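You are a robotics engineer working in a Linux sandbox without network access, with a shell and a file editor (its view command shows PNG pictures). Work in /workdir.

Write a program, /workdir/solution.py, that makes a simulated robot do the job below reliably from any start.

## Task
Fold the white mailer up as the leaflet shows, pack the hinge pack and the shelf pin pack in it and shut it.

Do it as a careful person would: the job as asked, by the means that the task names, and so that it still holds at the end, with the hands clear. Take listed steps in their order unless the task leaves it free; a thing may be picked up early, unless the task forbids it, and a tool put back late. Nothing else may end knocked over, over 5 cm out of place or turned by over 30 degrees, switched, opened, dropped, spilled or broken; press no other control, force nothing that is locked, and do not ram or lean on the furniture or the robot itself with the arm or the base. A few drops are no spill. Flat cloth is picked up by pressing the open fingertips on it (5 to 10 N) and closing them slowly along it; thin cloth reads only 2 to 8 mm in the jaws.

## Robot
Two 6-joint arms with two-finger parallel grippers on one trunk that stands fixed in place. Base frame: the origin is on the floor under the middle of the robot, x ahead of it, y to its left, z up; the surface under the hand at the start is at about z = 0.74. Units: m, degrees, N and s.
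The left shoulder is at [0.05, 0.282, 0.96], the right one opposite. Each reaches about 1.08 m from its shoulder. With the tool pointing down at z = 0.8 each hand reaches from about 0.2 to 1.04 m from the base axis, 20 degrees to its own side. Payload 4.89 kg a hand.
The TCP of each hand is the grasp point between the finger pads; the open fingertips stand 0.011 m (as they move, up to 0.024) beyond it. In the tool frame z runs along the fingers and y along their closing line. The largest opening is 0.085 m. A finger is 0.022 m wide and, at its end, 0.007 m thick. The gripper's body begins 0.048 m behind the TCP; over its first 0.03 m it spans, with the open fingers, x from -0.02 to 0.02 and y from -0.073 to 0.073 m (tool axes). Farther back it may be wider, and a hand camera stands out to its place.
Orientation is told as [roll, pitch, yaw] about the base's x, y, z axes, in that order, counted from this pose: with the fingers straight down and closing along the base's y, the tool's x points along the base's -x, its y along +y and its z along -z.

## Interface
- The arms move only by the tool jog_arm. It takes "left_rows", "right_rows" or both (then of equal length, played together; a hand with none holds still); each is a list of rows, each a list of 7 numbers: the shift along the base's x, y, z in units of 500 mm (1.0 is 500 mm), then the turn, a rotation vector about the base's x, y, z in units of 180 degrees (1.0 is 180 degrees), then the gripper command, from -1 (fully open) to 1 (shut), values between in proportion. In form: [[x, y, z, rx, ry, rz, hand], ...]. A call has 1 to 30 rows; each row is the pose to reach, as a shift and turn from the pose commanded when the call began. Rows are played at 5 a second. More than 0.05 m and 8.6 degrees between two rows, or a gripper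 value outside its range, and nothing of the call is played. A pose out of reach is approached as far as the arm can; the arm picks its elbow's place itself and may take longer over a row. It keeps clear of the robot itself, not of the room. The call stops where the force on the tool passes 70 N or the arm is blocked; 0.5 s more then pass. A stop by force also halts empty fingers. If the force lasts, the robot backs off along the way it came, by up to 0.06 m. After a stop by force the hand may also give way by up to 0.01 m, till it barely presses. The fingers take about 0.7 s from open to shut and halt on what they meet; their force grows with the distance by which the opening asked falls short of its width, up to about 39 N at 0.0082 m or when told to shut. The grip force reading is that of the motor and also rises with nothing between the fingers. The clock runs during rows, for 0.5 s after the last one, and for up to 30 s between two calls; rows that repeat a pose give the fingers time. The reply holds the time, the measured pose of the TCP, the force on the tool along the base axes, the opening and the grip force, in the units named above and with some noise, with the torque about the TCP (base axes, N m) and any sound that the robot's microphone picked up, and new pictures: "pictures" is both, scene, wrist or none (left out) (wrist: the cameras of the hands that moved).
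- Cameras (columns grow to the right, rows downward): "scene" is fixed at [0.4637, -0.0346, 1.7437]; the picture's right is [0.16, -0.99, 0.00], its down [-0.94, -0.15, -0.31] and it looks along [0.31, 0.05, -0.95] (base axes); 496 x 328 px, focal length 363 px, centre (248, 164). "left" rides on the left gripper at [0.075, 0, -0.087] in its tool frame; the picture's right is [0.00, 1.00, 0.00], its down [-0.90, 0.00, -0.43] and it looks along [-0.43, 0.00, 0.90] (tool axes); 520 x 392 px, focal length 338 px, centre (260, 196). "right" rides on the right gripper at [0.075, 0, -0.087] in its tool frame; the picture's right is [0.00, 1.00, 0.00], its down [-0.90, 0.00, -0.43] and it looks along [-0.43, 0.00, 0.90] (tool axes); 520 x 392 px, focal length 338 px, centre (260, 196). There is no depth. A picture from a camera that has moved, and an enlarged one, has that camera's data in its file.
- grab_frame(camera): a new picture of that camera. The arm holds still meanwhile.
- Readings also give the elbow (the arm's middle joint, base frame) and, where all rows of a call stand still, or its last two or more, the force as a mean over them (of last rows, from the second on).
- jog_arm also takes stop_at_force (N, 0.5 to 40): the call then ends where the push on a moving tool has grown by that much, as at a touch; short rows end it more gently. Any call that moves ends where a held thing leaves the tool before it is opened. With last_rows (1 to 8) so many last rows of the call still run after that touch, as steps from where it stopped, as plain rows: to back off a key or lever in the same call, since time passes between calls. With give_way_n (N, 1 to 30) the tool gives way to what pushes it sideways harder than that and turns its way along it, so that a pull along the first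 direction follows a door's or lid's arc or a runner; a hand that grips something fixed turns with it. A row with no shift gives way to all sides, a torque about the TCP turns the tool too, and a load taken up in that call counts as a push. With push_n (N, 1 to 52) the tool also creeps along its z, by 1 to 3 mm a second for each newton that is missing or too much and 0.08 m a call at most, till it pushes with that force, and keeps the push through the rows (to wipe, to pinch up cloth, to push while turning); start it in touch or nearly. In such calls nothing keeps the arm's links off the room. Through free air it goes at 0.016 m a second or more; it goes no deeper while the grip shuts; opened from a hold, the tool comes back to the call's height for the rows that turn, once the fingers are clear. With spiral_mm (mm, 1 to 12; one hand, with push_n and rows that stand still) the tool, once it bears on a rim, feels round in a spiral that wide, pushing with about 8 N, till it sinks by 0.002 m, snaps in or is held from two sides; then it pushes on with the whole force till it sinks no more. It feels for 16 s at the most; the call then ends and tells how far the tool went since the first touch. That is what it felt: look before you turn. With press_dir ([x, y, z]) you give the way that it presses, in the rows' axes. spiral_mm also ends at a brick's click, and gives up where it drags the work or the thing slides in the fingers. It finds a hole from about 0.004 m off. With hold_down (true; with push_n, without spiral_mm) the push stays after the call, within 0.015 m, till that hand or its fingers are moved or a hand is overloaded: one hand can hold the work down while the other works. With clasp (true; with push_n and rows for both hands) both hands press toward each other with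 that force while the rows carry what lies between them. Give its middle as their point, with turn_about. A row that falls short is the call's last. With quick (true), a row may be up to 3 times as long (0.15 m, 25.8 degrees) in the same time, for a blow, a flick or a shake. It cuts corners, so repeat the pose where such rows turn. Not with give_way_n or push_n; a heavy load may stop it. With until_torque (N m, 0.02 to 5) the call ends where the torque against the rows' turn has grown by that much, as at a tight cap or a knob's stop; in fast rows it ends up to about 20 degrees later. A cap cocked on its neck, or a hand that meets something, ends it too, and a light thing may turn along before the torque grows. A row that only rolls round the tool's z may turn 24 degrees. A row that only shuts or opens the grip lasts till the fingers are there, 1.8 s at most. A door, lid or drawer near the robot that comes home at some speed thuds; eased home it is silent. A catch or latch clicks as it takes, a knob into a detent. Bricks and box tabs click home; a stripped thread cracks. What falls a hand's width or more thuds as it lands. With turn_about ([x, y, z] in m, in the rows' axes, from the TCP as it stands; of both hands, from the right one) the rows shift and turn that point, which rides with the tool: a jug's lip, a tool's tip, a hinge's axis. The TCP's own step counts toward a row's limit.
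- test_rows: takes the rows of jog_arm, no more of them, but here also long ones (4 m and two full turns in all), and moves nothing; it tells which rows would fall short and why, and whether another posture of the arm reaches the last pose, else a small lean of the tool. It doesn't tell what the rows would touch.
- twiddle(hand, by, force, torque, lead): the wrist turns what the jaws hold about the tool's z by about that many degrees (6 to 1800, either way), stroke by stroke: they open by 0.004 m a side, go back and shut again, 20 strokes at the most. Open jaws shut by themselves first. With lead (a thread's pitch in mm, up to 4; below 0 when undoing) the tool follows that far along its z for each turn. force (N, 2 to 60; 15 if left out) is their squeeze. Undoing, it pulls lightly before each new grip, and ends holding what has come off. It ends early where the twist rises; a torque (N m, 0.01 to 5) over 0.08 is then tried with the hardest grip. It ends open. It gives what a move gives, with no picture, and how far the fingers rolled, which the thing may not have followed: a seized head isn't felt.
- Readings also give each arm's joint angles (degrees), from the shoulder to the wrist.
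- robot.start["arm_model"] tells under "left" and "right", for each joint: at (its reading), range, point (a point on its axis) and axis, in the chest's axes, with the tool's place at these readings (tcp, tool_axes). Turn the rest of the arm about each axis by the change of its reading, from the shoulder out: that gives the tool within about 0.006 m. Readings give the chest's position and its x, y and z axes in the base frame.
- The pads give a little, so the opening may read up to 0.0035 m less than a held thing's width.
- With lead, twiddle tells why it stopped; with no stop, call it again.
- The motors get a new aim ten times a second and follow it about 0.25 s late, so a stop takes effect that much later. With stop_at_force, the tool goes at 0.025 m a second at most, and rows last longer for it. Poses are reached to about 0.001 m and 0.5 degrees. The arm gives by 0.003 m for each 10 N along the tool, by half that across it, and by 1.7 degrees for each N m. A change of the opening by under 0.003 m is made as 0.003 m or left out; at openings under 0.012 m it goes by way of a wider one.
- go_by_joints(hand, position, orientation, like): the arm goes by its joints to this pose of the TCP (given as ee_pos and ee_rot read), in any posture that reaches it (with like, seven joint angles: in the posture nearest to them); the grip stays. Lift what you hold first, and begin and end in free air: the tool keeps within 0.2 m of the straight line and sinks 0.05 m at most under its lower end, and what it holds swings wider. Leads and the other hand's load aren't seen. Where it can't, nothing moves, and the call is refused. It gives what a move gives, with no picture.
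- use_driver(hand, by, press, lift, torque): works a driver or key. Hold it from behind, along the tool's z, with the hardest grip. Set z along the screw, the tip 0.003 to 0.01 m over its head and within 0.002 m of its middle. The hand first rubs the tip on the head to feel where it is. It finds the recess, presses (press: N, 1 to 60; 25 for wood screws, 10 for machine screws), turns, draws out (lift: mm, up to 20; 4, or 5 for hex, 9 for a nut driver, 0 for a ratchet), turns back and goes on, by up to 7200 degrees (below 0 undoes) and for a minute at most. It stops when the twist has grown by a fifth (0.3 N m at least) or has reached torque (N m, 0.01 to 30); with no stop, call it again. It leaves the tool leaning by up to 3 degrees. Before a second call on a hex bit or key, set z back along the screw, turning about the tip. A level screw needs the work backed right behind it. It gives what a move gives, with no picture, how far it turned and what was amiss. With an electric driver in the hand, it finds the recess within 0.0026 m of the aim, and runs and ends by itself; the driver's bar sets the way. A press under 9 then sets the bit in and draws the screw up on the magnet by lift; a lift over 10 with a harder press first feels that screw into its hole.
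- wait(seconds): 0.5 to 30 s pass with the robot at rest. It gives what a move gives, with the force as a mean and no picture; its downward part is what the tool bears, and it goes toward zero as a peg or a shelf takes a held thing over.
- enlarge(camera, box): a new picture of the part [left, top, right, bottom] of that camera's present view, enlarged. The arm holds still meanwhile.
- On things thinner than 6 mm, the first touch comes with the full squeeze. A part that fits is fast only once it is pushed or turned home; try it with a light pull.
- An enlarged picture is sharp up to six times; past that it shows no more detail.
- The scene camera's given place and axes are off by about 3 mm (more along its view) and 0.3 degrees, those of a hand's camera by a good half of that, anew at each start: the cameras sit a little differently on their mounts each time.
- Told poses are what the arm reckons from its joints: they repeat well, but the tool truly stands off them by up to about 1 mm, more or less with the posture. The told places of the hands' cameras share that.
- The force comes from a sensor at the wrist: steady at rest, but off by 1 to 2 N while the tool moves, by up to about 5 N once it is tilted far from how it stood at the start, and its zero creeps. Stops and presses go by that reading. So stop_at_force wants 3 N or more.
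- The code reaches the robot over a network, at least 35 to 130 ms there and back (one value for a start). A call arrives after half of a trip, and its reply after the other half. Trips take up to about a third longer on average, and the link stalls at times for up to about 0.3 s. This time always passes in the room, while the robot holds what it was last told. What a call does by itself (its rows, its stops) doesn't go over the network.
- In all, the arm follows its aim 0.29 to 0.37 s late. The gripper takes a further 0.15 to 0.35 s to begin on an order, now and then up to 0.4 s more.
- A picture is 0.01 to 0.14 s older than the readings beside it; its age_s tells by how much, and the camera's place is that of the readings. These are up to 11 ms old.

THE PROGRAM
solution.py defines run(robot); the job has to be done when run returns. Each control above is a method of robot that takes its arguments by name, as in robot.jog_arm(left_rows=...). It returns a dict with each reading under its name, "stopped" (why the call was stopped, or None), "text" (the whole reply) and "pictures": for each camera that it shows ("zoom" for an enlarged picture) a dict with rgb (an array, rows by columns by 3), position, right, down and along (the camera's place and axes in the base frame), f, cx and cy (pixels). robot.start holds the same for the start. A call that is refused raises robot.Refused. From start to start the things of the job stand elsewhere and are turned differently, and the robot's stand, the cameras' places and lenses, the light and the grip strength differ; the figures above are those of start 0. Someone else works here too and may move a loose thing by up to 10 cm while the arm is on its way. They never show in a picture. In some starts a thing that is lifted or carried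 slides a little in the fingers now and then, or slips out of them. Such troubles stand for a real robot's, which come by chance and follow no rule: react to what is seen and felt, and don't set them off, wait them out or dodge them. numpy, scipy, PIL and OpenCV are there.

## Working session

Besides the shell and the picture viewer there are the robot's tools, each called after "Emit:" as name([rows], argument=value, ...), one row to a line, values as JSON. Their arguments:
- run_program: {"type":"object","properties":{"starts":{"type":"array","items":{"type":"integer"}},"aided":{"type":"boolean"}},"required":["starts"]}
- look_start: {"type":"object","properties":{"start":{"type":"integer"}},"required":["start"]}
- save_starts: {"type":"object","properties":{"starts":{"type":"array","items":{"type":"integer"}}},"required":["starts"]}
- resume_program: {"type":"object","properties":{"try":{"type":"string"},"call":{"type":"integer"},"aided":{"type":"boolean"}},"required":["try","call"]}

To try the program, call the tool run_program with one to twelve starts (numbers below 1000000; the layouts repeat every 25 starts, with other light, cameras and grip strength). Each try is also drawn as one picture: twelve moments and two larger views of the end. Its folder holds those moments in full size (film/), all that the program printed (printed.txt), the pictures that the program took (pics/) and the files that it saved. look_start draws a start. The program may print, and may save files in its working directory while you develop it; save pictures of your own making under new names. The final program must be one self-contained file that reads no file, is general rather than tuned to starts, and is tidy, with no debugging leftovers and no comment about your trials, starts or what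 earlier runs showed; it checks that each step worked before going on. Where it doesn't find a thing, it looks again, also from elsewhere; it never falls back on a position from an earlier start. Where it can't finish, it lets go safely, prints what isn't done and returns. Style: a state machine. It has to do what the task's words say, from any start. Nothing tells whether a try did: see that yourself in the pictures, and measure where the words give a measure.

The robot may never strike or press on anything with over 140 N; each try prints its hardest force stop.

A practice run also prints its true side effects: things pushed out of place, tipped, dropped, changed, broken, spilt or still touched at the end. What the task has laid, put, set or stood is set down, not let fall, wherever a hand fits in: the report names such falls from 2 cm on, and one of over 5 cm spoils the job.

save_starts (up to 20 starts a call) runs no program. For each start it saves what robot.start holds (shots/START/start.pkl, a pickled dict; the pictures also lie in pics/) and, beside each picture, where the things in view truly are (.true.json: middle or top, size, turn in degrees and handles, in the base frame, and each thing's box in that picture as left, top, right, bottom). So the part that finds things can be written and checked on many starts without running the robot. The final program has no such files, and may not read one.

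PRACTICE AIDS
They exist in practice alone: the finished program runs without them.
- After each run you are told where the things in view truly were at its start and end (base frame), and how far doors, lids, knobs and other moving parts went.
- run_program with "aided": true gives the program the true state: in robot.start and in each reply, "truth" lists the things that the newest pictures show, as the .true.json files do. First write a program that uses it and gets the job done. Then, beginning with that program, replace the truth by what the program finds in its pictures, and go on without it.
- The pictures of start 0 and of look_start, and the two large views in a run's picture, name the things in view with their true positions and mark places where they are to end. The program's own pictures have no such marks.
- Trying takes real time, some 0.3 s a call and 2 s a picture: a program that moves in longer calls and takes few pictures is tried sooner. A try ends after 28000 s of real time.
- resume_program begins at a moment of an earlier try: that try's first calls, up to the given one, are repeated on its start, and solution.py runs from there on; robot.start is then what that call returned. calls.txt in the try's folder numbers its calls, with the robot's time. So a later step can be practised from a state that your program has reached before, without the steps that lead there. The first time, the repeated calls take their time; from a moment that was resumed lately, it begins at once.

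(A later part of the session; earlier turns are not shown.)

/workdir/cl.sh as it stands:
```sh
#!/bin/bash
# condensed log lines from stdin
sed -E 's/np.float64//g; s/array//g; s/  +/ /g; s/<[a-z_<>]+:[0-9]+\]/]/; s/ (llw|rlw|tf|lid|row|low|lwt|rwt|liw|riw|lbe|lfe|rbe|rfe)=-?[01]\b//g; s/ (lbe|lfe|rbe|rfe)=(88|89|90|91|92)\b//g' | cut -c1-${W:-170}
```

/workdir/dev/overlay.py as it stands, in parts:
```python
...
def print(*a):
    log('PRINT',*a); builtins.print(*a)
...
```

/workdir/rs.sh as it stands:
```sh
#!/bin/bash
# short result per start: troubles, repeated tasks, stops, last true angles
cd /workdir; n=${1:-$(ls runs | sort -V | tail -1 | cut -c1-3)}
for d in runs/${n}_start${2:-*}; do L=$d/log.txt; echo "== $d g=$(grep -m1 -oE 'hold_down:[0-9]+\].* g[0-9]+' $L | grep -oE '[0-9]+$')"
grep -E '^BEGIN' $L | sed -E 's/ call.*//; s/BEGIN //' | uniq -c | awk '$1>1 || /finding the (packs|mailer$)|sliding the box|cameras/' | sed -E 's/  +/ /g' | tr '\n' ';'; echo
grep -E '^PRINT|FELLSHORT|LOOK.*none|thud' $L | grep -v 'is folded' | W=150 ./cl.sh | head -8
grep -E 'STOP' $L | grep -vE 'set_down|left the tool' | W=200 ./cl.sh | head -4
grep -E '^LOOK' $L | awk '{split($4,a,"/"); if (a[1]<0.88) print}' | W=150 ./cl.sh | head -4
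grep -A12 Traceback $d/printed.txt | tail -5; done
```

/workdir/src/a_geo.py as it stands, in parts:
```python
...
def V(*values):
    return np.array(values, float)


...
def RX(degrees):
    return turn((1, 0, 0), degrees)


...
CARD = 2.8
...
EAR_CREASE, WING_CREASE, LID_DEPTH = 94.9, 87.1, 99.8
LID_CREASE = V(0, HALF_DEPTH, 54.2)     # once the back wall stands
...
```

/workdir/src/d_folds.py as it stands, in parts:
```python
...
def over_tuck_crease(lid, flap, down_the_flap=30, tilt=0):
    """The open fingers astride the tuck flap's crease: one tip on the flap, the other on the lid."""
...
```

Emit:
run_program(starts=[0,1,2,3,5,6], aided=true)

```text
start 0: the program ran to its end; ended at 548 s after 280 calls; force stops 0; side effects: none; picture: runs/062_start0/film.png
truly, at the start (base frame, m): white mailer middle [0.789, 0.016, 0.741], turned -127.0 degrees; hinge pack middle [0.84, 0.315, 0.749], turned 48.0 degrees; white mailer inside top [0.792, 0.014, 0.743], turned -127.0 degrees; shelf pin pack middle [0.735, -0.278, 0.749], turned -173.0 degrees; white mailer left front ear middle [0.798, 0.156, 0.741], turned to -0.0 degrees (shut 90.0, open 0.0); white mailer front wall middle [0.726, 0.063, 0.741], turned to 0.0 degrees (shut 90.0, open 0.0); white mailer right inner wall middle [0.678, -0.131, 0.741], turned to 0.0 degrees (shut 90.0, open 0.0); white mailer right wall top middle [0.696, -0.108, 0.741], turned to -0.0 degrees (shut 90.0, open 0.0); white mailer right back ear middle [0.78, -0.123, 0.741], turned to 0.0 degrees (shut 90.0, open 0.0); white mailer right outer wall middle [0.714, -0.084, 0.741], turned to -0.0 degrees (shut 90.0, open 0.0); white mailer right lid wing middle [0.849, -0.162, 0.741], turned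 to 0.0 degrees (shut 90.0, open 0.0); white mailer right front ear middle [0.657, -0.031, 0.741], turned to -0.0 degrees (shut 90.0, open 0.0); white mailer left outer wall middle [0.864, 0.116, 0.741], turned to -0.0 degrees (shut 90.0, open 0.0); white mailer left wall top middle [0.881, 0.14, 0.741], turned to -0.0 degrees (shut 90.0, open 0.0); white mailer left inner wall middle [0.899, 0.163, 0.741], turned to 0.0 degrees (shut 90.0, open 0.0); white mailer back wall middle [0.851, -0.031, 0.741], turned to -0.0 degrees (shut 90.0, open 0.0)
truly, at the end (base frame, m): white mailer middle [0.694, -0.001, 0.741], turned -90.0 degrees; hinge pack middle [0.698, 0.027, 0.752], turned 0.0 degrees; white mailer right wall top middle [0.694, -0.096, 0.794], turned to 92.2 degrees (shut 90.0, open 0.0); white mailer lid middle [0.694, -0.001, 0.793], turned to 90.7 degrees (shut 90.0, open 0.0); white mailer right lid wing middle [0.694, -0.087, 0.774], turned to 93.9 degrees (shut 90.0, open 0.0); white mailer right inner wall middle [0.694, -0.092, 0.769], turned to 87.1 degrees (shut 90.0, open 0.0); white mailer right outer wall middle [0.694, -0.099, 0.768], turned to 89.5 degrees (shut 90.0, open 0.0); white mailer left wall top middle [0.694, 0.094, 0.794], turned to 93.5 degrees (shut 90.0, open 0.0); white mailer tuck flap middle [0.645, -0.001, 0.768], turned to 88.8 degrees (shut 90.0, open 0.0); white mailer front wall middle [0.642, -0.001, 0.768], turned to 89.1 degrees (shut 90.0, open 0.0); white mailer left front ear middle [0.664, 0.094, 0.767], turned to 89.4 degrees (shut 90.0, open 0.0); white mailer back wall middle [0.745, -0.001, 0.768], turned to 91.3 degrees (shut 90.0, open 0.0); white mailer left lid wing middle [0.694, 0.084, 0.774], turned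 to 97.5 degrees (shut 90.0, open 0.0); white mailer left inner wall middle [0.694, 0.091, 0.768], turned to 85.7 degrees (shut 90.0, open 0.0); white mailer left outer wall middle [0.694, 0.098, 0.768], turned to 89.5 degrees (shut 90.0, open 0.0)
truly, parts that move: white mailer left front ear turns from 90 (shut) to 0 (open) degrees: -0 at the start, -29.9 to 165.7 on the way, 89.4 at the end; white mailer front wall turns from 90 (shut) to 0 (open) degrees: 0 at the start, -2.1 to 147.3 on the way, 89.1 at the end; white mailer right inner wall turns from 90 (shut) to 0 (open) degrees: 0 at the start, 0 to 108.6 on the way, 87.1 at the end; white mailer right wall top turns from 90 (shut) to 0 (open) degrees: -0 at the start, -0 to 98.1 on the way, 92.2 at the end; white mailer right back ear turns from 90 (shut) to 0 (open) degrees: 0 at the start, -5.7 to 160.7 on the way, 89.4 at the end; white mailer right outer wall turns from 90 (shut) to 0 (open) degrees: -0 at the start, -0 to 90.5 on the way, 89.5 at the end; white mailer right lid wing turns from 90 (shut) to 0 (open) degrees: 0 at the start, 0 to 163.8 on the way, 93.9 at the end; white mailer right front ear turns from 90 (shut) to 0 (open) degrees: -0 at the start, -29.9 to 161.5 on the way, 89.4 at the end
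In "pack", the shelf pin pack is no longer where it was.
In "pack", the shelf pin pack is no longer where it was.
The mailer is folded, packed and shut.

start 1: the program ran to its end; ended at 505 s after 239 calls; force stops 0; side effects: none; picture: runs/062_start1/film.png
truly, at the start (base frame, m): white mailer middle [0.667, 0.011, 0.741], turned -76.0 degrees; hinge pack middle [0.775, 0.277, 0.749], turned -5.0 degrees; white mailer inside top [0.671, 0.012, 0.743], turned -76.0 degrees; shelf pin pack middle [0.895, -0.24, 0.749], turned 44.0 degrees; white mailer left inner wall middle [0.624, 0.19, 0.741], turned to 0.0 degrees (shut 90.0, open 0.0); white mailer left wall top middle [0.631, 0.162, 0.741], turned to -0.0 degrees (shut 90.0, open 0.0); white mailer right front ear middle [0.621, -0.121, 0.741], turned to -0.0 degrees (shut 90.0, open 0.0); white mailer left outer wall middle [0.638, 0.133, 0.741], turned to -0.0 degrees (shut 90.0, open 0.0); white mailer right inner wall middle [0.711, -0.167, 0.741], turned to 0.0 degrees (shut 90.0, open 0.0); white mailer right wall top middle [0.704, -0.139, 0.741], turned to -0.0 degrees (shut 90.0, open 0.0); white mailer left front ear middle [0.565, 0.107, 0.741], turned to -0.0 degrees (shut 90.0, open 0.0); white mailer right outer wall middle [0.697, -0.11, 0.741], turned to -0.0 degrees (shut 90.0, open 0.0); white mailer left back ear middle [0.714, 0.143, 0.741], turned to 0.0 degrees (shut 90.0, open 0.0); white mailer right back ear middle [0.77, -0.085, 0.741], turned to 0.0 degrees (shut 90.0, open 0.0); white mailer front wall middle [0.592, -0.007, 0.741], turned to 0.0 degrees (shut 90.0, open 0.0); white mailer left lid wing middle [0.793, 0.151, 0.741], turned to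 0.0 degrees (shut 90.0, open 0.0)
truly, at the end (base frame, m): white mailer middle [0.647, -0.003, 0.741], turned -93.0 degrees; shelf pin pack middle [0.649, -0.032, 0.752], turned -4.0 degrees; white mailer right wall top middle [0.641, -0.098, 0.794], turned to 91.1 degrees (shut 90.0, open 0.0); white mailer lid middle [0.647, -0.003, 0.792], turned to 91.4 degrees (shut 90.0, open 0.0); white mailer right inner wall middle [0.641, -0.094, 0.769], turned to 88.1 degrees (shut 90.0, open 0.0); white mailer right outer wall middle [0.641, -0.101, 0.768], turned to 89.5 degrees (shut 90.0, open 0.0); white mailer left wall top middle [0.652, 0.092, 0.794], turned to 92.3 degrees (shut 90.0, open 0.0); white mailer front wall middle [0.595, 0.0, 0.768], turned to 89.2 degrees (shut 90.0, open 0.0); white mailer tuck flap middle [0.598, 0.0, 0.767], turned to 88.1 degrees (shut 90.0, open 0.0); white mailer left front ear middle [0.623, 0.094, 0.767], turned to 89.4 degrees (shut 90.0, open 0.0); white mailer back wall middle [0.697, -0.006, 0.768], turned to 91.2 degrees (shut 90.0, open 0.0); white mailer left lid wing middle [0.652, 0.082, 0.773], turned to 96.7 degrees (shut 90.0, open 0.0); white mailer left inner wall middle [0.652, 0.089, 0.769], turned to 86.9 degrees (shut 90.0, open 0.0); white mailer left outer wall middle [0.653, 0.096, 0.768], turned to 89.5 degrees (shut 90.0, open 0.0)
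truly, parts that move: white mailer left inner wall turns from 90 (shut) to 0 (open) degrees: 0 at the start, 0 to 109.8 on the way, 86.9 at the end; white mailer left wall top turns from 90 (shut) to 0 (open) degrees: -0 at the start, -0 to 99.3 on the way, 92.3 at the end; white mailer right front ear turns from 90 (shut) to 0 (open) degrees: -0 at the start, -38.3 to 163.2 on the way, 89.4 at the end; white mailer left outer wall turns from 90 (shut) to 0 (open) degrees: -0 at the start, -0 to 90.5 on the way, 89.5 at the end; white mailer right inner wall turns from 90 (shut) to 0 (open) degrees: 0 at the start, 0 to 109.3 on the way, 88.1 at the end; white mailer right wall top turns from 90 (shut) to 0 (open) degrees: -0 at the start, -0 to 98.9 on the way, 91.1 at the end; white mailer left front ear turns from 90 (shut) to 0 (open) degrees: -0 at the start, -38.3 to 163.3 on the way, 89.4 at the end; white mailer right outer wall turns from 90 (shut) to 0 (open) degrees: -0 at the start, -0 to 90.5 on the way, 89.5 at the end
The mailer is folded, packed and shut.

start 2: the program ran to its end; ended at 560 s after 261 calls; force stops 0; side effects: none; picture: runs/062_start2/film.png
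truly, at the start (base frame, m): white mailer middle [0.772, -0.094, 0.741], turned -150.0 degrees; hinge pack middle [0.934, 0.307, 0.749], turned -57.0 degrees; white mailer inside top [0.774, -0.097, 0.743], turned -150.0 degrees; shelf pin pack middle [0.672, -0.311, 0.749], turned 5.0 degrees; white mailer right inner wall middle [0.612, -0.185, 0.741], turned to -0.0 degrees (shut 90.0, open 0.0); white mailer right wall top middle [0.637, -0.171, 0.741], turned to -0.0 degrees (shut 90.0, open 0.0); white mailer right outer wall middle [0.663, -0.156, 0.741], turned to -0.0 degrees (shut 90.0, open 0.0); white mailer right back ear middle [0.708, -0.218, 0.741], turned to 0.0 degrees (shut 90.0, open 0.0); white mailer right front ear middle [0.632, -0.085, 0.741], turned to -0.0 degrees (shut 90.0, open 0.0); white mailer right lid wing middle [0.756, -0.281, 0.741], turned to 0.0 degrees (shut 90.0, open 0.0); white mailer back wall middle [0.81, -0.162, 0.741], turned to -0.0 degrees (shut 90.0, open 0.0); white mailer front wall middle [0.733, -0.026, 0.741], turned to 0.0 degrees (shut 90.0, open 0.0); white mailer lid middle [0.848, -0.228, 0.741], turned to -0.0 degrees (shut 90.0, open 0.0)
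truly, at the end (base frame, m): white mailer middle [0.695, 0.002, 0.741], turned -92.0 degrees; hinge pack middle [0.7, 0.03, 0.752], turned -2.0 degrees; white mailer right wall top middle [0.692, -0.093, 0.794], turned to 92.2 degrees (shut 90.0, open 0.0); white mailer lid middle [0.695, 0.002, 0.792], turned to 91.4 degrees (shut 90.0, open 0.0); white mailer right lid wing middle [0.692, -0.084, 0.773], turned to 94.1 degrees (shut 90.0, open 0.0); white mailer right inner wall middle [0.692, -0.09, 0.769], turned to 87.1 degrees (shut 90.0, open 0.0); white mailer right outer wall middle [0.692, -0.097, 0.768], turned to 89.5 degrees (shut 90.0, open 0.0); white mailer left wall top middle [0.697, 0.097, 0.794], turned to 93.3 degrees (shut 90.0, open 0.0); white mailer front wall middle [0.643, 0.003, 0.768], turned to 89.2 degrees (shut 90.0, open 0.0); white mailer tuck flap middle [0.646, 0.003, 0.767], turned to 88.1 degrees (shut 90.0, open 0.0); white mailer left front ear middle [0.668, 0.098, 0.767], turned to 89.4 degrees (shut 90.0, open 0.0); white mailer back wall middle [0.745, 0.0, 0.768], turned to 91.3 degrees (shut 90.0, open 0.0); white mailer left lid wing middle [0.698, 0.087, 0.773], turned to 95.3 degrees (shut 90.0, open 0.0); white mailer left inner wall middle [0.697, 0.093, 0.768], turned to 85.9 degrees (shut 90.0, open 0.0); white mailer left outer wall middle [0.698, 0.1, 0.768], turned to 89.5 degrees (shut 90.0, open 0.0)
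truly, parts that move: white mailer right inner wall turns from 90 (shut) to 0 (open) degrees: -0 at the start, -0 to 109.5 on the way, 87.1 at the end; white mailer right wall top turns from 90 (shut) to 0 (open) degrees: -0 at the start, -0 to 98 on the way, 92.2 at the end; white mailer right outer wall turns from 90 (shut) to 0 (open) degrees: -0 at the start, -0 to 90.5 on the way, 89.5 at the end; white mailer right back ear turns from 90 (shut) to 0 (open) degrees: 0 at the start, -6.8 to 161.6 on the way, 89.4 at the end; white mailer right front ear turns from 90 (shut) to 0 (open) degrees: -0 at the start, -28.2 to 165 on the way, 89.4 at the end; white mailer right lid wing turns from 90 (shut) to 0 (open) degrees: 0 at the start, 0 to 161 on the way, 94.1 at the end; white mailer back wall turns from 90 (shut) to 0 (open) degrees: -0 at the start, -0 to 138 on the way, 91.3 at the end; white mailer front wall turns from 90 (shut) to 0 (open) degrees: 0 at the start, -2 to 147 on the way, 89.2 at the end
The mailer is folded, packed and shut.

start 3: the program ran to its end; ended at 542 s after 257 calls; force stops 0; side effects: none; picture: runs/062_start3/film.png
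truly, at the start (base frame, m): white mailer middle [0.777, 0.101, 0.741], turned -136.0 degrees; hinge pack middle [0.626, 0.276, 0.749], turned -171.0 degrees; white mailer inside top [0.78, 0.098, 0.743], turned -136.0 degrees; shelf pin pack middle [0.728, -0.237, 0.749], turned -144.0 degrees; white mailer right inner wall middle [0.644, -0.026, 0.741], turned to 0.0 degrees (shut 90.0, open 0.0); white mailer right wall top middle [0.665, -0.006, 0.741], turned to -0.0 degrees (shut 90.0, open 0.0); white mailer right back ear middle [0.745, -0.036, 0.741], turned to 0.0 degrees (shut 90.0, open 0.0); white mailer right outer wall middle [0.687, 0.014, 0.741], turned to -0.0 degrees (shut 90.0, open 0.0); white mailer right lid wing middle [0.807, -0.085, 0.741], turned to 0.0 degrees (shut 90.0, open 0.0); white mailer front wall middle [0.723, 0.157, 0.741], turned to 0.0 degrees (shut 90.0, open 0.0); white mailer right front ear middle [0.639, 0.075, 0.741], turned to -0.0 degrees (shut 90.0, open 0.0); white mailer left front ear middle [0.809, 0.237, 0.741], turned to -0.0 degrees (shut 90.0, open 0.0)
truly, at the end (base frame, m): white mailer middle [0.645, -0.007, 0.741], turned -91.0 degrees; white mailer right wall top middle [0.644, -0.102, 0.794], turned to 91.9 degrees (shut 90.0, open 0.0); white mailer lid middle [0.646, -0.007, 0.792], turned to 91.4 degrees (shut 90.0, open 0.0); white mailer right lid wing middle [0.645, -0.092, 0.773], turned to 96.2 degrees (shut 90.0, open 0.0); white mailer right inner wall middle [0.644, -0.098, 0.769], turned to 87.3 degrees (shut 90.0, open 0.0); white mailer right outer wall middle [0.644, -0.105, 0.768], turned to 89.5 degrees (shut 90.0, open 0.0); white mailer left wall top middle [0.647, 0.088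, 0.794], turned to 94.0 degrees (shut 90.0, open 0.0); white mailer front wall middle [0.593, -0.006, 0.768], turned to 89.2 degrees (shut 90.0, open 0.0); white mailer tuck flap middle [0.596, -0.006, 0.767], turned to 88.1 degrees (shut 90.0, open 0.0); white mailer left front ear middle [0.617, 0.089, 0.767], turned to 89.4 degrees (shut 90.0, open 0.0); white mailer back wall middle [0.696, -0.007, 0.768], turned to 91.3 degrees (shut 90.0, open 0.0); white mailer left lid wing middle [0.647, 0.078, 0.773], turned to 95.9 degrees (shut 90.0, open 0.0); white mailer left outer wall middle [0.647, 0.092, 0.768], turned to 89.5 degrees (shut 90.0, open 0.0); white mailer left inner wall middle [0.647, 0.085, 0.768], turned to 85.2 degrees (shut 90.0, open 0.0)
truly, parts that move: white mailer right inner wall turns from 90 (shut) to 0 (open) degrees: 0 at the start, 0 to 109.2 on the way, 87.3 at the end; white mailer right wall top turns from 90 (shut) to 0 (open) degrees: -0 at the start, -0 to 98.6 on the way, 91.9 at the end; white mailer right back ear turns from 90 (shut) to 0 (open) degrees: 0 at the start, -5.9 to 160.2 on the way, 89.4 at the end; white mailer right outer wall turns from 90 (shut) to 0 (open) degrees: -0 at the start, -0 to 90.5 on the way, 89.5 at the end; white mailer right lid wing turns from 90 (shut) to 0 (open) degrees: 0 at the start, 0 to 165.1 on the way, 96.2 at the end; white mailer front wall turns from 90 (shut) to 0 (open) degrees: 0 at the start, -2 to 150.4 on the way, 89.2 at the end; white mailer right front ear turns from 90 (shut) to 0 (open) degrees: -0 at the start, -42.7 to 164.2 on the way, 89.4 at the end; white mailer left front ear turns from 90 (shut) to 0 (open) degrees: -0 at the start, -42.7 to 162.1 on the way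, 89.4 at the end
The mailer is folded, packed and shut.

start 5: the program ran to its end; ended at 547 s after 253 calls; force stops 0; side effects: none; picture: runs/062_start5/film.png
truly, at the start (base frame, m): white mailer middle [0.695, -0.064, 0.741], turned -121.0 degrees; hinge pack middle [0.735, 0.212, 0.749], turned -102.0 degrees; white mailer inside top [0.699, -0.066, 0.743], turned -121.0 degrees; shelf pin pack middle [0.933, -0.343, 0.749], turned 149.0 degrees; white mailer right lid wing middle [0.774, -0.235, 0.741], turned to 0.0 degrees (shut 90.0, open 0.0); white mailer right back ear middle [0.701, -0.204, 0.741], turned to 0.0 degrees (shut 90.0, open 0.0); white mailer right inner wall middle [0.601, -0.221, 0.741], turned to 0.0 degrees (shut 90.0, open 0.0); white mailer right wall top middle [0.615, -0.197, 0.741], turned to 0.0 degrees (shut 90.0, open 0.0); white mailer left front ear middle [0.69, 0.076, 0.741], turned to -0.0 degrees (shut 90.0, open 0.0); white mailer right outer wall middle [0.631, -0.171, 0.741], turned to -0.0 degrees (shut 90.0, open 0.0); white mailer front wall middle [0.629, -0.024, 0.741], turned to 0.0 degrees (shut 90.0, open 0.0); white mailer lid middle [0.828, -0.144, 0.741], turned to -0.0 degrees (shut 90.0, open 0.0); white mailer right front ear middle [0.569, -0.125, 0.741], turned to -0.0 degrees (shut 90.0, open 0.0); white mailer left outer wall middle [0.76, 0.043, 0.741], turned to -0.0 degrees (shut 90.0, open 0.0); white mailer back wall middle [0.762, -0.104, 0.741], turned to -0.0 degrees (shut 90.0, open 0.0); white mailer tuck flap middle [0.89, -0.181, 0.741], turned to -0.0 degrees (shut 90.0, open 0.0)
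truly, at the end (base frame, m): white mailer middle [0.639, -0.002, 0.741], turned -92.0 degrees; hinge pack middle [0.644, 0.027, 0.752], turned 178.0 degrees; shelf pin pack middle [0.642, -0.032, 0.752], turned 177.0 degrees; white mailer tuck flap middle [0.592, 0.0, 0.854], turned to 55.4 degrees (shut 90.0, open 0.0); white mailer right lid wing middle [0.636, -0.087, 0.814], turned to 94.9 degrees (shut 90.0, open 0.0); white mailer lid middle [0.652, -0.003, 0.827], turned to 47.6 degrees (shut 90.0, open 0.0); white mailer right wall top middle [0.636, -0.097, 0.794], turned to 92.1 degrees (shut 90.0, open 0.0); white mailer left lid wing middle [0.642, 0.083, 0.814], turned to 96.2 degrees (shut 90.0, open 0.0); white mailer right inner wall middle [0.636, -0.093, 0.769], turned to 87.1 degrees (shut 90.0, open 0.0); white mailer right outer wall middle [0.635, -0.101, 0.768], turned to 89.5 degrees (shut 90.0, open 0.0); white mailer left wall top middle [0.643, 0.093, 0.794], turned to 92.2 degrees (shut 90.0, open 0.0); white mailer front wall middle [0.588, 0.0, 0.768], turned to 90.9 degrees (shut 90.0, open 0.0); white mailer left front ear middle [0.614, 0.094, 0.766], turned to 89.4 degrees (shut 90.0, open 0.0); white mailer back wall middle [0.69, -0.004, 0.768], turned to 91.2 degrees (shut 90.0, open 0.0); white mailer left inner wall middle [0.643, 0.089, 0.769], turned to 87.0 degrees (shut 90.0, open 0.0); white mailer left outer wall middle [0.643, 0.096, 0.768], turned to 89.5 degrees (shut 90.0, open 0.0)
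truly, parts that move: white mailer right lid wing turns from 90 (shut) to 0 (open) degrees: 0 at the start, 0 to 162.4 on the way, 94.9 at the end; white mailer right back ear turns from 90 (shut) to 0 (open) degrees: 0 at the start, -6.8 to 161.8 on the way, 89.4 at the end; white mailer right inner wall turns from 90 (shut) to 0 (open) degrees: 0 at the start, 0 to 109.6 on the way, 87.1 at the end; white mailer right wall top turns from 90 (shut) to 0 (open) degrees: 0 at the start, 0 to 98.6 on the way, 92.1 at the end; white mailer left front ear turns from 90 (shut) to 0 (open) degrees: -0 at the start, -28.1 to 165.5 on the way, 89.4 at the end; white mailer right outer wall turns from 90 (shut) to 0 (open) degrees: -0 at the start, -0 to 90.5 on the way, 89.5 at the end; white mailer front wall turns from 90 (shut) to 0 (open) degrees: 0 at the start, -2.3 to 147 on the way, 90.9 at the end; white mailer lid turns from 90 (shut) to 0 (open) degrees: -0 at the start, -29.7 to 85.7 on the way, 47.6 at the end
The mailer is folded, packed and shut.

start 6: the program ran to its end; ended at 527 s after 243 calls; force stops 0; side effects: none; picture: runs/062_start6/film.png
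truly, at the start (base frame, m): white mailer middle [0.799, 0.161, 0.741], turned -156.0 degrees; hinge pack middle [0.676, 0.368, 0.749], turned -108.0 degrees; white mailer inside top [0.801, 0.158, 0.743], turned -156.0 degrees; shelf pin pack middle [0.802, -0.16, 0.749], turned -2.0 degrees; white mailer front wall middle [0.768, 0.233, 0.741], turned to 0.0 degrees (shut 90.0, open 0.0); white mailer right lid wing middle [0.764, -0.023, 0.741], turned to 0.0 degrees (shut 90.0, open 0.0); white mailer right front ear middle [0.661, 0.185, 0.741], turned to -0.0 degrees (shut 90.0, open 0.0); white mailer left front ear middle [0.876, 0.278, 0.741], turned to -0.0 degrees (shut 90.0, open 0.0); white mailer right back ear middle [0.722, 0.044, 0.741], turned to 0.0 degrees (shut 90.0, open 0.0); white mailer right inner wall middle [0.631, 0.088, 0.741], turned to 0.0 degrees (shut 90.0, open 0.0); white mailer right wall top middle [0.657, 0.099, 0.741], turned to -0.0 degrees (shut 90.0, open 0.0); white mailer right outer wall middle [0.685, 0.111, 0.741], turned to -0.0 degrees (shut 90.0, open 0.0); white mailer left outer wall middle [0.914, 0.211, 0.741], turned to -0.0 degrees (shut 90.0, open 0.0); white mailer left wall top middle [0.941, 0.223, 0.741], turned to -0.0 degrees (shut 90.0, open 0.0); white mailer tuck flap middle [0.89, -0.047, 0.741], turned to -0.0 degrees (shut 90.0, open 0.0)
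truly, at the end (base frame, m): white mailer middle [0.648, -0.002, 0.741], turned -94.0 degrees; white mailer inside top [0.652, -0.002, 0.743], turned -94.0 degrees; white mailer right wall top middle [0.641, -0.097, 0.794], turned to 91.6 degrees (shut 90.0, open 0.0); white mailer lid middle [0.648, -0.002, 0.792], turned to 91.2 degrees (shut 90.0, open 0.0); white mailer right lid wing middle [0.642, -0.087, 0.773], turned to 94.4 degrees (shut 90.0, open 0.0); white mailer right inner wall middle [0.641, -0.093, 0.769], turned to 87.6 degrees (shut 90.0, open 0.0); white mailer right outer wall middle [0.641, -0.1, 0.768], turned to 89.5 degrees (shut 90.0, open 0.0); white mailer left wall top middle [0.654, 0.093, 0.794], turned to 93.3 degrees (shut 90.0, open 0.0); white mailer front wall middle [0.596, 0.002, 0.768], turned to 89.1 degrees (shut 90.0, open 0.0); white mailer tuck flap middle [0.599, 0.002, 0.767], turned to 88.3 degrees (shut 90.0, open 0.0); white mailer left front ear middle [0.625, 0.095, 0.767], turned to 89.4 degrees (shut 90.0, open 0.0); white mailer back wall middle [0.699, -0.005, 0.768], turned to 91.4 degrees (shut 90.0, open 0.0); white mailer left lid wing middle [0.654, 0.083, 0.773], turned to 97.3 degrees (shut 90.0, open 0.0); white mailer left inner wall middle [0.654, 0.089, 0.768], turned to 85.9 degrees (shut 90.0, open 0.0); white mailer left outer wall middle [0.655, 0.097, 0.768], turned to 89.5 degrees (shut 90.0, open 0.0)
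truly, parts that move: white mailer front wall turns from 90 (shut) to 0 (open) degrees: 0 at the start, -2 to 148.9 on the way, 89.1 at the end; white mailer right lid wing turns from 90 (shut) to 0 (open) degrees: 0 at the start, 0 to 167.3 on the way, 94.4 at the end; white mailer right front ear turns from 90 (shut) to 0 (open) degrees: -0 at the start, -36.5 to 161.1 on the way, 89.4 at the end; white mailer left front ear turns from 90 (shut) to 0 (open) degrees: -0 at the start, -36.5 to 165.6 on the way, 89.4 at the end; white mailer right back ear turns from 90 (shut) to 0 (open) degrees: 0 at the start, -6.4 to 161.7 on the way, 89.4 at the end; white mailer right inner wall turns from 90 (shut) to 0 (open) degrees: 0 at the start, 0 to 109.2 on the way, 87.6 at the end; white mailer right wall top turns from 90 (shut) to 0 (open) degrees: -0 at the start, -0 to 98.8 on the way, 91.6 at the end; white mailer right outer wall turns from 90 (shut) to 0 (open) degrees: -0 at the start, -0 to 90.5 on the way, 89.5 at the end
The mailer is folded, packed and shut.
```

```bash
cd /workdir && ./rs.sh 062; L=runs/062_start5/log.txt; n=$(grep -n "BEGIN shutting" $L | head -1 | cut -d: -f1); tail -n +$((n-1)) $L | W=220 ./cl.sh; L=runs/062_start6/log.txt; n=$(grep -n "BEGIN shutting" $L | head -1 | cut -d: -f1); tail -n +$((n-1)) $L | W=220 ./cl.sh
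```

```text
== runs/062_start0 g=
 1 finding the packs; 5 sliding the blank to the edge; 3 packing the shelf pin pack;
PRINT In "pack", the shelf pin pack is no longer where it was.
PRINT In "pack", the shelf pin pack is no longer where it was.
== runs/062_start1 g=
 1 finding the packs; 2 sliding the blank to the edge;
== runs/062_start2 g=
 1 finding the packs; 5 sliding the blank to the edge;
LOOK [14, 15] 0.86/415 err [ 0.8 -0.9 0. ] guess [ 15.5 -20.7 -0.4] 
LOOK [16, 17] 0.87/412 err [ 0.8 -1.4 -0.1] guess [ 15.2 -21.9 0. ] 
LOOK [18, 19] 0.83/395 err [ 1. -1.2 0.3] guess [12.4 -6.2 -5.1] 
LOOK [20, 21] 0.86/401 err [ 0.9 -1. 0. ] guess [-4.8 3. -1. ] 
== runs/062_start3 g=
 5 sliding the blank to the edge;
== runs/062_start5 g=
 1 finding the packs; 4 sliding the blank to the edge;
LOOK [12, 13] 0.87/441 err [-0.8 3. -0.1] guess [-6.4 2.5 -0.3] 
LOOK [16, 17] 0.87/422 err [-1.5 2.3 -0.5] guess [-15.1 -8. 9. ] 
LOOK [28, 29] 0.87/533 err [-0.5 -0.6 -0.3] guess [ 0. -0.5 -0.1]/91/90 
LOOK [48, 49] 0.78/473 err [ 1.3 1.9 -0.2] guess [13. -1.7 0.7] lid=86/48 rlw=-16/95 tf=81/55 
== runs/062_start6 g=
 5 sliding the blank to the edge;
LOOK [37, 38] 0.86/529 err [ 0.2 1.5 -0.4] guess [ 0.3 0.5 -0.2] riw=90/87 lwt=90/94 
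LOOK [46, 47] 0.92/581 err [-1. 0.3 0.7] guess [0. 1.6 0.9] tf=65/61 
BEGIN shutting the lid call 241
[242 514s shut_lid:974] r:163.0,83.1,83.2 F -0.5,3.0,-0.9 w0.0 g24 | bw=91 fw=90 llw=96 lid=-2 riw=87 rlw=95 row=90 rwt=92 tf=61 @0,1,1 y-92
[243 516s shut_lid:974] r:29.6,63.1,30.4 F -0.8,4.2,-0.6 w0.0 g25 | bw=91 fw=90 llw=96 lid=-2 riw=87 rlw=95 row=90 rwt=92 tf=61 @0,0,1 y-92
[244 519s shut_lid:977] l:0.7,61.8,210.0 F -0.4,-0.0,-0.2 w46.2 g0 | bw=91 fw=90 llw=96 lid=-2 riw=87 rlw=95 row=90 rwt=92 tf=61 @0,-1,1 y-92
[245 524s shut_lid:978] l:0.4,-28.1,102.8 F -0.5,-0.5,3.2 w47.4 g1 | bw=91 fw=90 llw=96 lwt=92 lid=47 riw=87 rlw=95 row=90 rwt=92 tf=75 @0,0,1 y-92
[246 527s shut_lid:979] l:0.5,-25.0,87.6 F -1.2,-2.3,2.1 w33.7 g1 | bw=91 fw=90 llw=96 lwt=92 lid=56 riw=87 rlw=95 row=90 rwt=92 tf=109 @0,0,1 y-92
[247 529s shut_lid:980] l:0.3,-28.1,77.1 F -5.0,3.2,10.7 w39.2 g16 | bw=92 fw=91 llw=96 lwt=92 lid=61 riw=87 rlw=95 row=90 rwt=92 tf=106 @0,-1,1 y-92
[248 534s shut_lid:981] l:0.6,-46.2,57.5 F -1.7,2.2,14.0 w41.1 g3 | bw=92 fw=91 llw=96 lwt=92 lid=86 riw=87 rlw=95 row=90 rwt=92 tf=50 @1,-10,1 y-92
[249 536s shut_lid:982] l:-59.4,-60.6,199.7 F -0.8,-0.9,-0.5 w40.0 g0 | bw=91 fw=91 llw=96 lid=48 riw=87 rlw=95 row=90 rwt=92 tf=55 @-1,-13,1 y-92
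[250 542s shut_lid:983] r:189.4,-20.2,150.0 F -0.8,1.1,-0.7 w0.0 g24 | liw=87 llw=96 lwt=92 lid=48 riw=87 rlw=95 row=90 rwt=92 tf=55 @-1,-13,1 y-92
[251 546s raise_hands:1030] l:-94.6,-137.1,287.8 F -0.9,-1.1,-0.8 w0.0 g23 r:90.7,-34.3,285.8 F -0.1,0.8,-0.4 w0.0 g24 | fw=91 llw=96 lwt=92 lid=48 riw=87 rlw=95 row=90 rwt=92 tf=55 @-1,-13,1 y-92
LOOK [48, 49] 0.78/473 err [ 1.3 1.9 -0.2] guess [13. -1.7 0.7] lid=86/48 rlw=-16/95 tf=81/55 
PRINT The mailer is folded, packed and shut.
LOOK [43, 44] 0.94/598 err [ 1.3 0. -0.3] guess [0.3 0.8 0. ] lwt=90/93 tf=63/60 
BEGIN shutting the lid call 231
[232 495s shut_lid:974] r:163.0,83.3,83.1 F 0.1,2.5,1.8 w0.0 g29 | bw=91 fw=90 llw=97 lid=-2 riw=88 rlw=94 row=90 rwt=92 tf=60 @0,-1,1 y-93
[233 497s shut_lid:974] r:29.7,63.0,30.3 F -0.7,3.8,1.2 w0.0 g29 | bw=91 fw=90 llw=97 lid=-2 riw=88 rlw=94 row=90 rwt=92 tf=60 @0,-1,1 y-93
[234 501s shut_lid:977] l:0.2,61.9,210.0 F -0.7,-1.3,-0.4 w46.5 g0 | bw=91 fw=90 llw=97 lid=-2 riw=88 rlw=94 row=90 rwt=92 tf=60 @0,-1,1 y-93
[235 505s shut_lid:978] l:0.6,-27.6,102.7 F -0.0,-1.4,3.6 w47.1 g1 | bw=92 fw=90 llw=97 lwt=93 lid=48 riw=88 rlw=94 row=90 rwt=92 tf=75 @-1,-0,1 y-93
[236 507s shut_lid:979] l:0.2,-24.9,87.5 F -1.1,-3.5,4.0 w31.9 g2 | bw=91 fw=90 llw=97 lwt=93 lid=57 riw=88 rlw=94 row=90 rwt=92 tf=108 @-1,1,1 y-94
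[237 510s shut_lid:980] l:0.2,-30.1,72.2 F 0.0,-2.2,4.6 w35.3 g0 | bw=91 fw=89 llw=97 lwt=93 lid=68 riw=88 rlw=94 row=90 rwt=92 tf=103 @-1,1,1 y-94
[238 514s shut_lid:981] l:0.5,-48.3,53.0 F -0.7,-1.2,4.7 w40.0 g0 | bw=91 fw=89 llw=97 lwt=93 lid=91 riw=88 rlw=94 row=90 rwt=92 tf=88 @-1,-6,1 y-94
[239 517s shut_lid:982] l:-60.3,-61.0,199.4 F -0.3,-1.3,-0.5 w40.0 g0 | bw=91 fw=89 llw=97 lid=91 riw=88 rlw=94 row=90 rwt=92 tf=88 @-1,-6,1 y-94
[240 523s shut_lid:983] r:190.5,-19.6,150.7 F 0.8,0.8,0.1 w0.0 g29 | fw=89 llw=97 lwt=93 lid=91 riw=88 rlw=94 row=90 rwt=92 tf=88 @-1,-6,1 y-94
[241 527s raise_hands:1030] l:-94.4,-136.8,287.6 F 0.6,-1.0,0.1 w0.0 g28 r:90.3,-33.8,285.8 F 0.4,0.2,0.1 w0.0 g29 | bw=91 fw=89 lwt=93 lid=91 riw=88 rlw=94 row=90 rwt=92 tf=88 @-1,-6,1 y-94
LOOK [45, 46] 0.91/554 err [ 0.5 2. -0.2] guess [ 6.3 -1. 0.7] lid=91/91 lwt=90/93 tf=86/88 
PRINT The mailer is folded, packed and shut.
```

View /workdir/runs/062_start5/film.png

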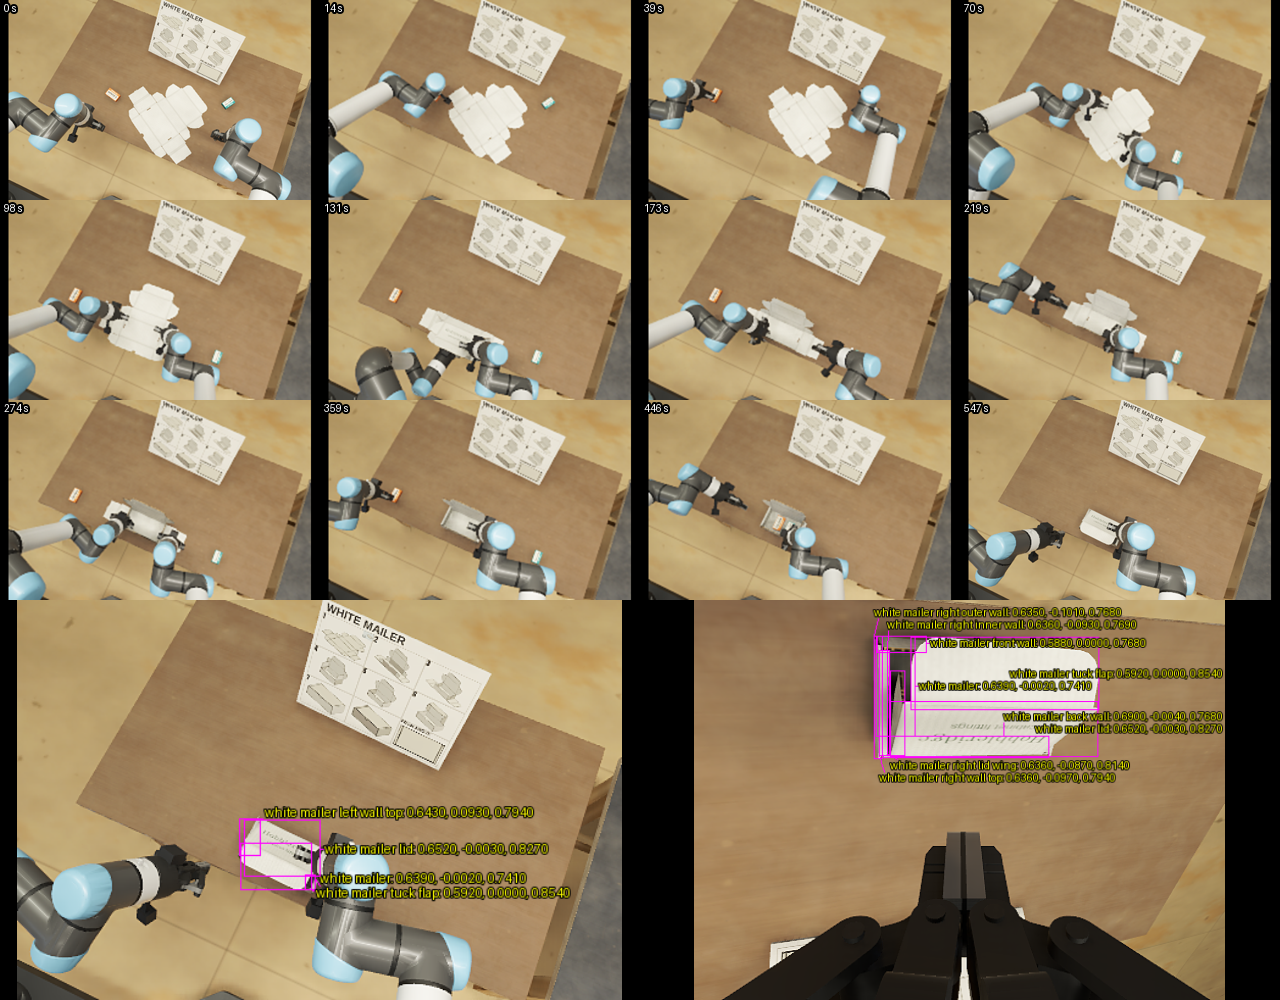

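```bash
cd /workdir && cat > /tmp/g.py <<'E'
for f in ('a_geo','b_vision','c_arms','d_folds'): exec(open(f'/workdir/src/{f}.py').read())
np.set_printoptions(precision=1,suppress=True)
def tip(L,F): return (LID_CREASE+RX(L)@V(0,0,LID_DEPTH)+RX(L+F)@V(0,CARD/2,47.9))[1:]
for st in ((50,76,30,0),(50, 92, 29, 8), (50, 113, 28, 16), (58, 115, 27, 22),(64, 114, 25, 25), (71, 107, 23, 25),(52,122,28,20),(58,126,27,26),(66,124,26,28),(72,114,24,26)):
    t,a,o,_=over_tuck_crease(*st); print(st,t[1:],round(o,1),'front',(t-RX(st[3])[:,1]*o/2)[1:],'tip',tip(*st[:2]))
for a in ((57,109),(62,106),(58,108),(69,103)): print(a,tip(*a))
E
python3 /tmp/g.py; grep -hE "shut_lid:(97[5-9]|98[01])" runs/059_start*/log.txt runs/062_start[0-3]/log.txt | awk 'NR%5==3 || NR%5==4' | sed -E 's/ (bw|llw|rlw|lwt|rwt|riw|liw|row|low)=[0-9]+//g' | cut -c1-120
```

```text
(50, 76, 30, 0) [-27.  101.8] 46 front [-50.  101.8] tip [-64.5  91.3]
(50, 92, 29, 8) [-23.6  99.2] 40.9 front [-43.9  96.4] tip [-55.5  81.5]
(50, 113, 28, 16) [-18.4  96.6] 33.4 front [-34.5  92. ] tip [-40.3  73. ]
(58, 115, 27, 22) [-22.7  86.6] 32.7 front [-37.8  80.5] tip [-40.4  59.7]
(64, 114, 25, 25) [-26.   79.8] 31.9 front [-40.5  73. ] tip [-41.3  50.1]
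(71, 107, 23, 25) [-29.5  71. ] 34.3 front [-45.1  63.8] tip [-45.9  38.9]
(52, 122, 28, 20) [-17.1  93.2] 30.5 front [-31.5  87.9] tip [-33.5  68.2]
(58, 126, 27, 26) [-19.9  86.3] 28.4 front [-32.6  80.1] tip [-31.2  59.2]
(66, 124, 26, 28) [-23.2  76. ] 30.1 front [-36.5  68.9] tip [-32.7  47.4]
(72, 114, 24, 26) [-26.8  68.6] 34.4 front [-42.3  61. ] tip [-39.8  37.3]
(57, 109) [-45.1  62.4]
(62, 106) [-47.9  54.5]
(58, 108) [-46.1  60.9]
(69, 103) [-49.7  42.7]
[262 554s shut_lid:978<shut:1468] l:-0.1,-24.0,88.0 F -0.1,-2.3,2.6 w43.2 g1 | fw=90 lid=52 rbe=89 rfe=89 tf=104 @-1,0,1
[263 554s shut_lid:978<shut:1468] l:-0.3,-23.1,88.1 F -1.9,0.3,3.1 w34.5 g5 | fw=90 lid=54 rbe=89 rfe=89 tf=114 @-1,-1,1
[262 549s shut_lid:976<shut:1468] l:-0.6,61.9,210.2 F 0.7,-0.2,-0.3 w46.7 g0 | fw=90 lbe=89 lid=-2 rbe=89 rfe=89 tf=60 @
[263 553s shut_lid:977<shut:1468] l:-0.2,-27.1,104.0 F 0.3,-0.1,4.1 w46.7 g2 | fw=90 lid=46 rbe=89 rfe=89 tf=77 @-0,0,1 
[267 565s shut_lid:981<shut:1468] l:-60.7,-59.9,200.0 F 0.1,0.6,-0.2 w39.2 g0 | fw=89 lbe=89 lid=91 rbe=89 rfe=89 tf=88 
[248 524s shut_lid:976<shut:1468] l:0.2,61.7,209.6 F -0.1,-0.6,0.0 w46.4 g0 | fw=90 lbe=89 lid=-1 rbe=89 rfe=89 tf=60 @-
[252 538s shut_lid:980<shut:1468] l:0.7,-49.2,52.0 F -0.1,-0.5,2.2 w38.9 g0 | fw=88 lid=91 rbe=90 rfe=89 tf=88 @1,-7,1 y
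[253 540s shut_lid:981<shut:1468] l:-59.7,-61.0,200.1 F -0.2,0.3,0.2 w38.9 g0 | fw=88 lbe=89 lid=91 rbe=89 rfe=89 tf=88 
[255 550s shut_lid:979<shut:1468] l:0.5,-31.0,71.7 F -0.0,-1.4,2.6 w34.8 g4 | fw=89 lid=68 rbe=89 rfe=89 tf=103 @0,1,1 y
[256 555s shut_lid:980<shut:1468] l:0.1,-48.8,52.3 F 0.1,0.2,3.7 w40.9 g1 | fw=89 lid=91 rbe=89 rfe=89 tf=88 @0,-6,1 y-9
[273 528s shut_lid:979<shut:1470] l:-0.4,-23.6,89.0 F 0.2,-0.2,2.1 w34.8 g5 | fw=90 lid=53 rbe=89 rfe=89 tf=110 @-1,0,1 
[274 529s shut_lid:980<shut:1470] l:-0.6,-31.2,73.5 F -1.3,-1.3,2.9 w33.7 g5 | fw=90 lid=67 rbe=89 rfe=89 tf=105 @-1,0,1
[232 486s shut_lid:979<shut:1470] l:0.1,-24.4,87.8 F -1.2,-1.7,4.4 w33.9 g1 | fw=90 lid=56 rbe=89 rfe=89 tf=108 @-1,1,1 
[233 488s shut_lid:980<shut:1470] l:0.3,-29.8,72.2 F 0.9,-0.5,4.0 w34.7 g5 | fw=91 lid=67 rbe=89 rfe=89 tf=106 @-1,-0,1 
[253 540s shut_lid:979<shut:1470] l:-0.1,-24.2,88.7 F 0.5,0.1,1.5 w33.7 g4 | fw=90 lid=54 rbe=89 rfe=89 tf=111 @-1,-0,1 
[254 541s shut_lid:979<shut:1470] l:-0.0,-24.0,89.1 F 0.6,-4.4,5.0 w33.1 g4 | fw=90 lid=54 rbe=89 rfe=89 tf=111 @-1,-0,1
[249 519s shut_lid:978<shut:1470] l:0.4,-27.9,103.6 F 0.5,-1.3,3.9 w47.2 g2 | fw=90 lid=47 rbe=89 rfe=89 tf=77 @1,-0,1 y
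[250 521s shut_lid:979<shut:1470] l:0.2,-24.8,87.6 F 2.9,-3.3,4.0 w34.0 g2 | fw=90 lid=56 rbe=89 rfe=89 tf=109 @1,1,1 y-
```

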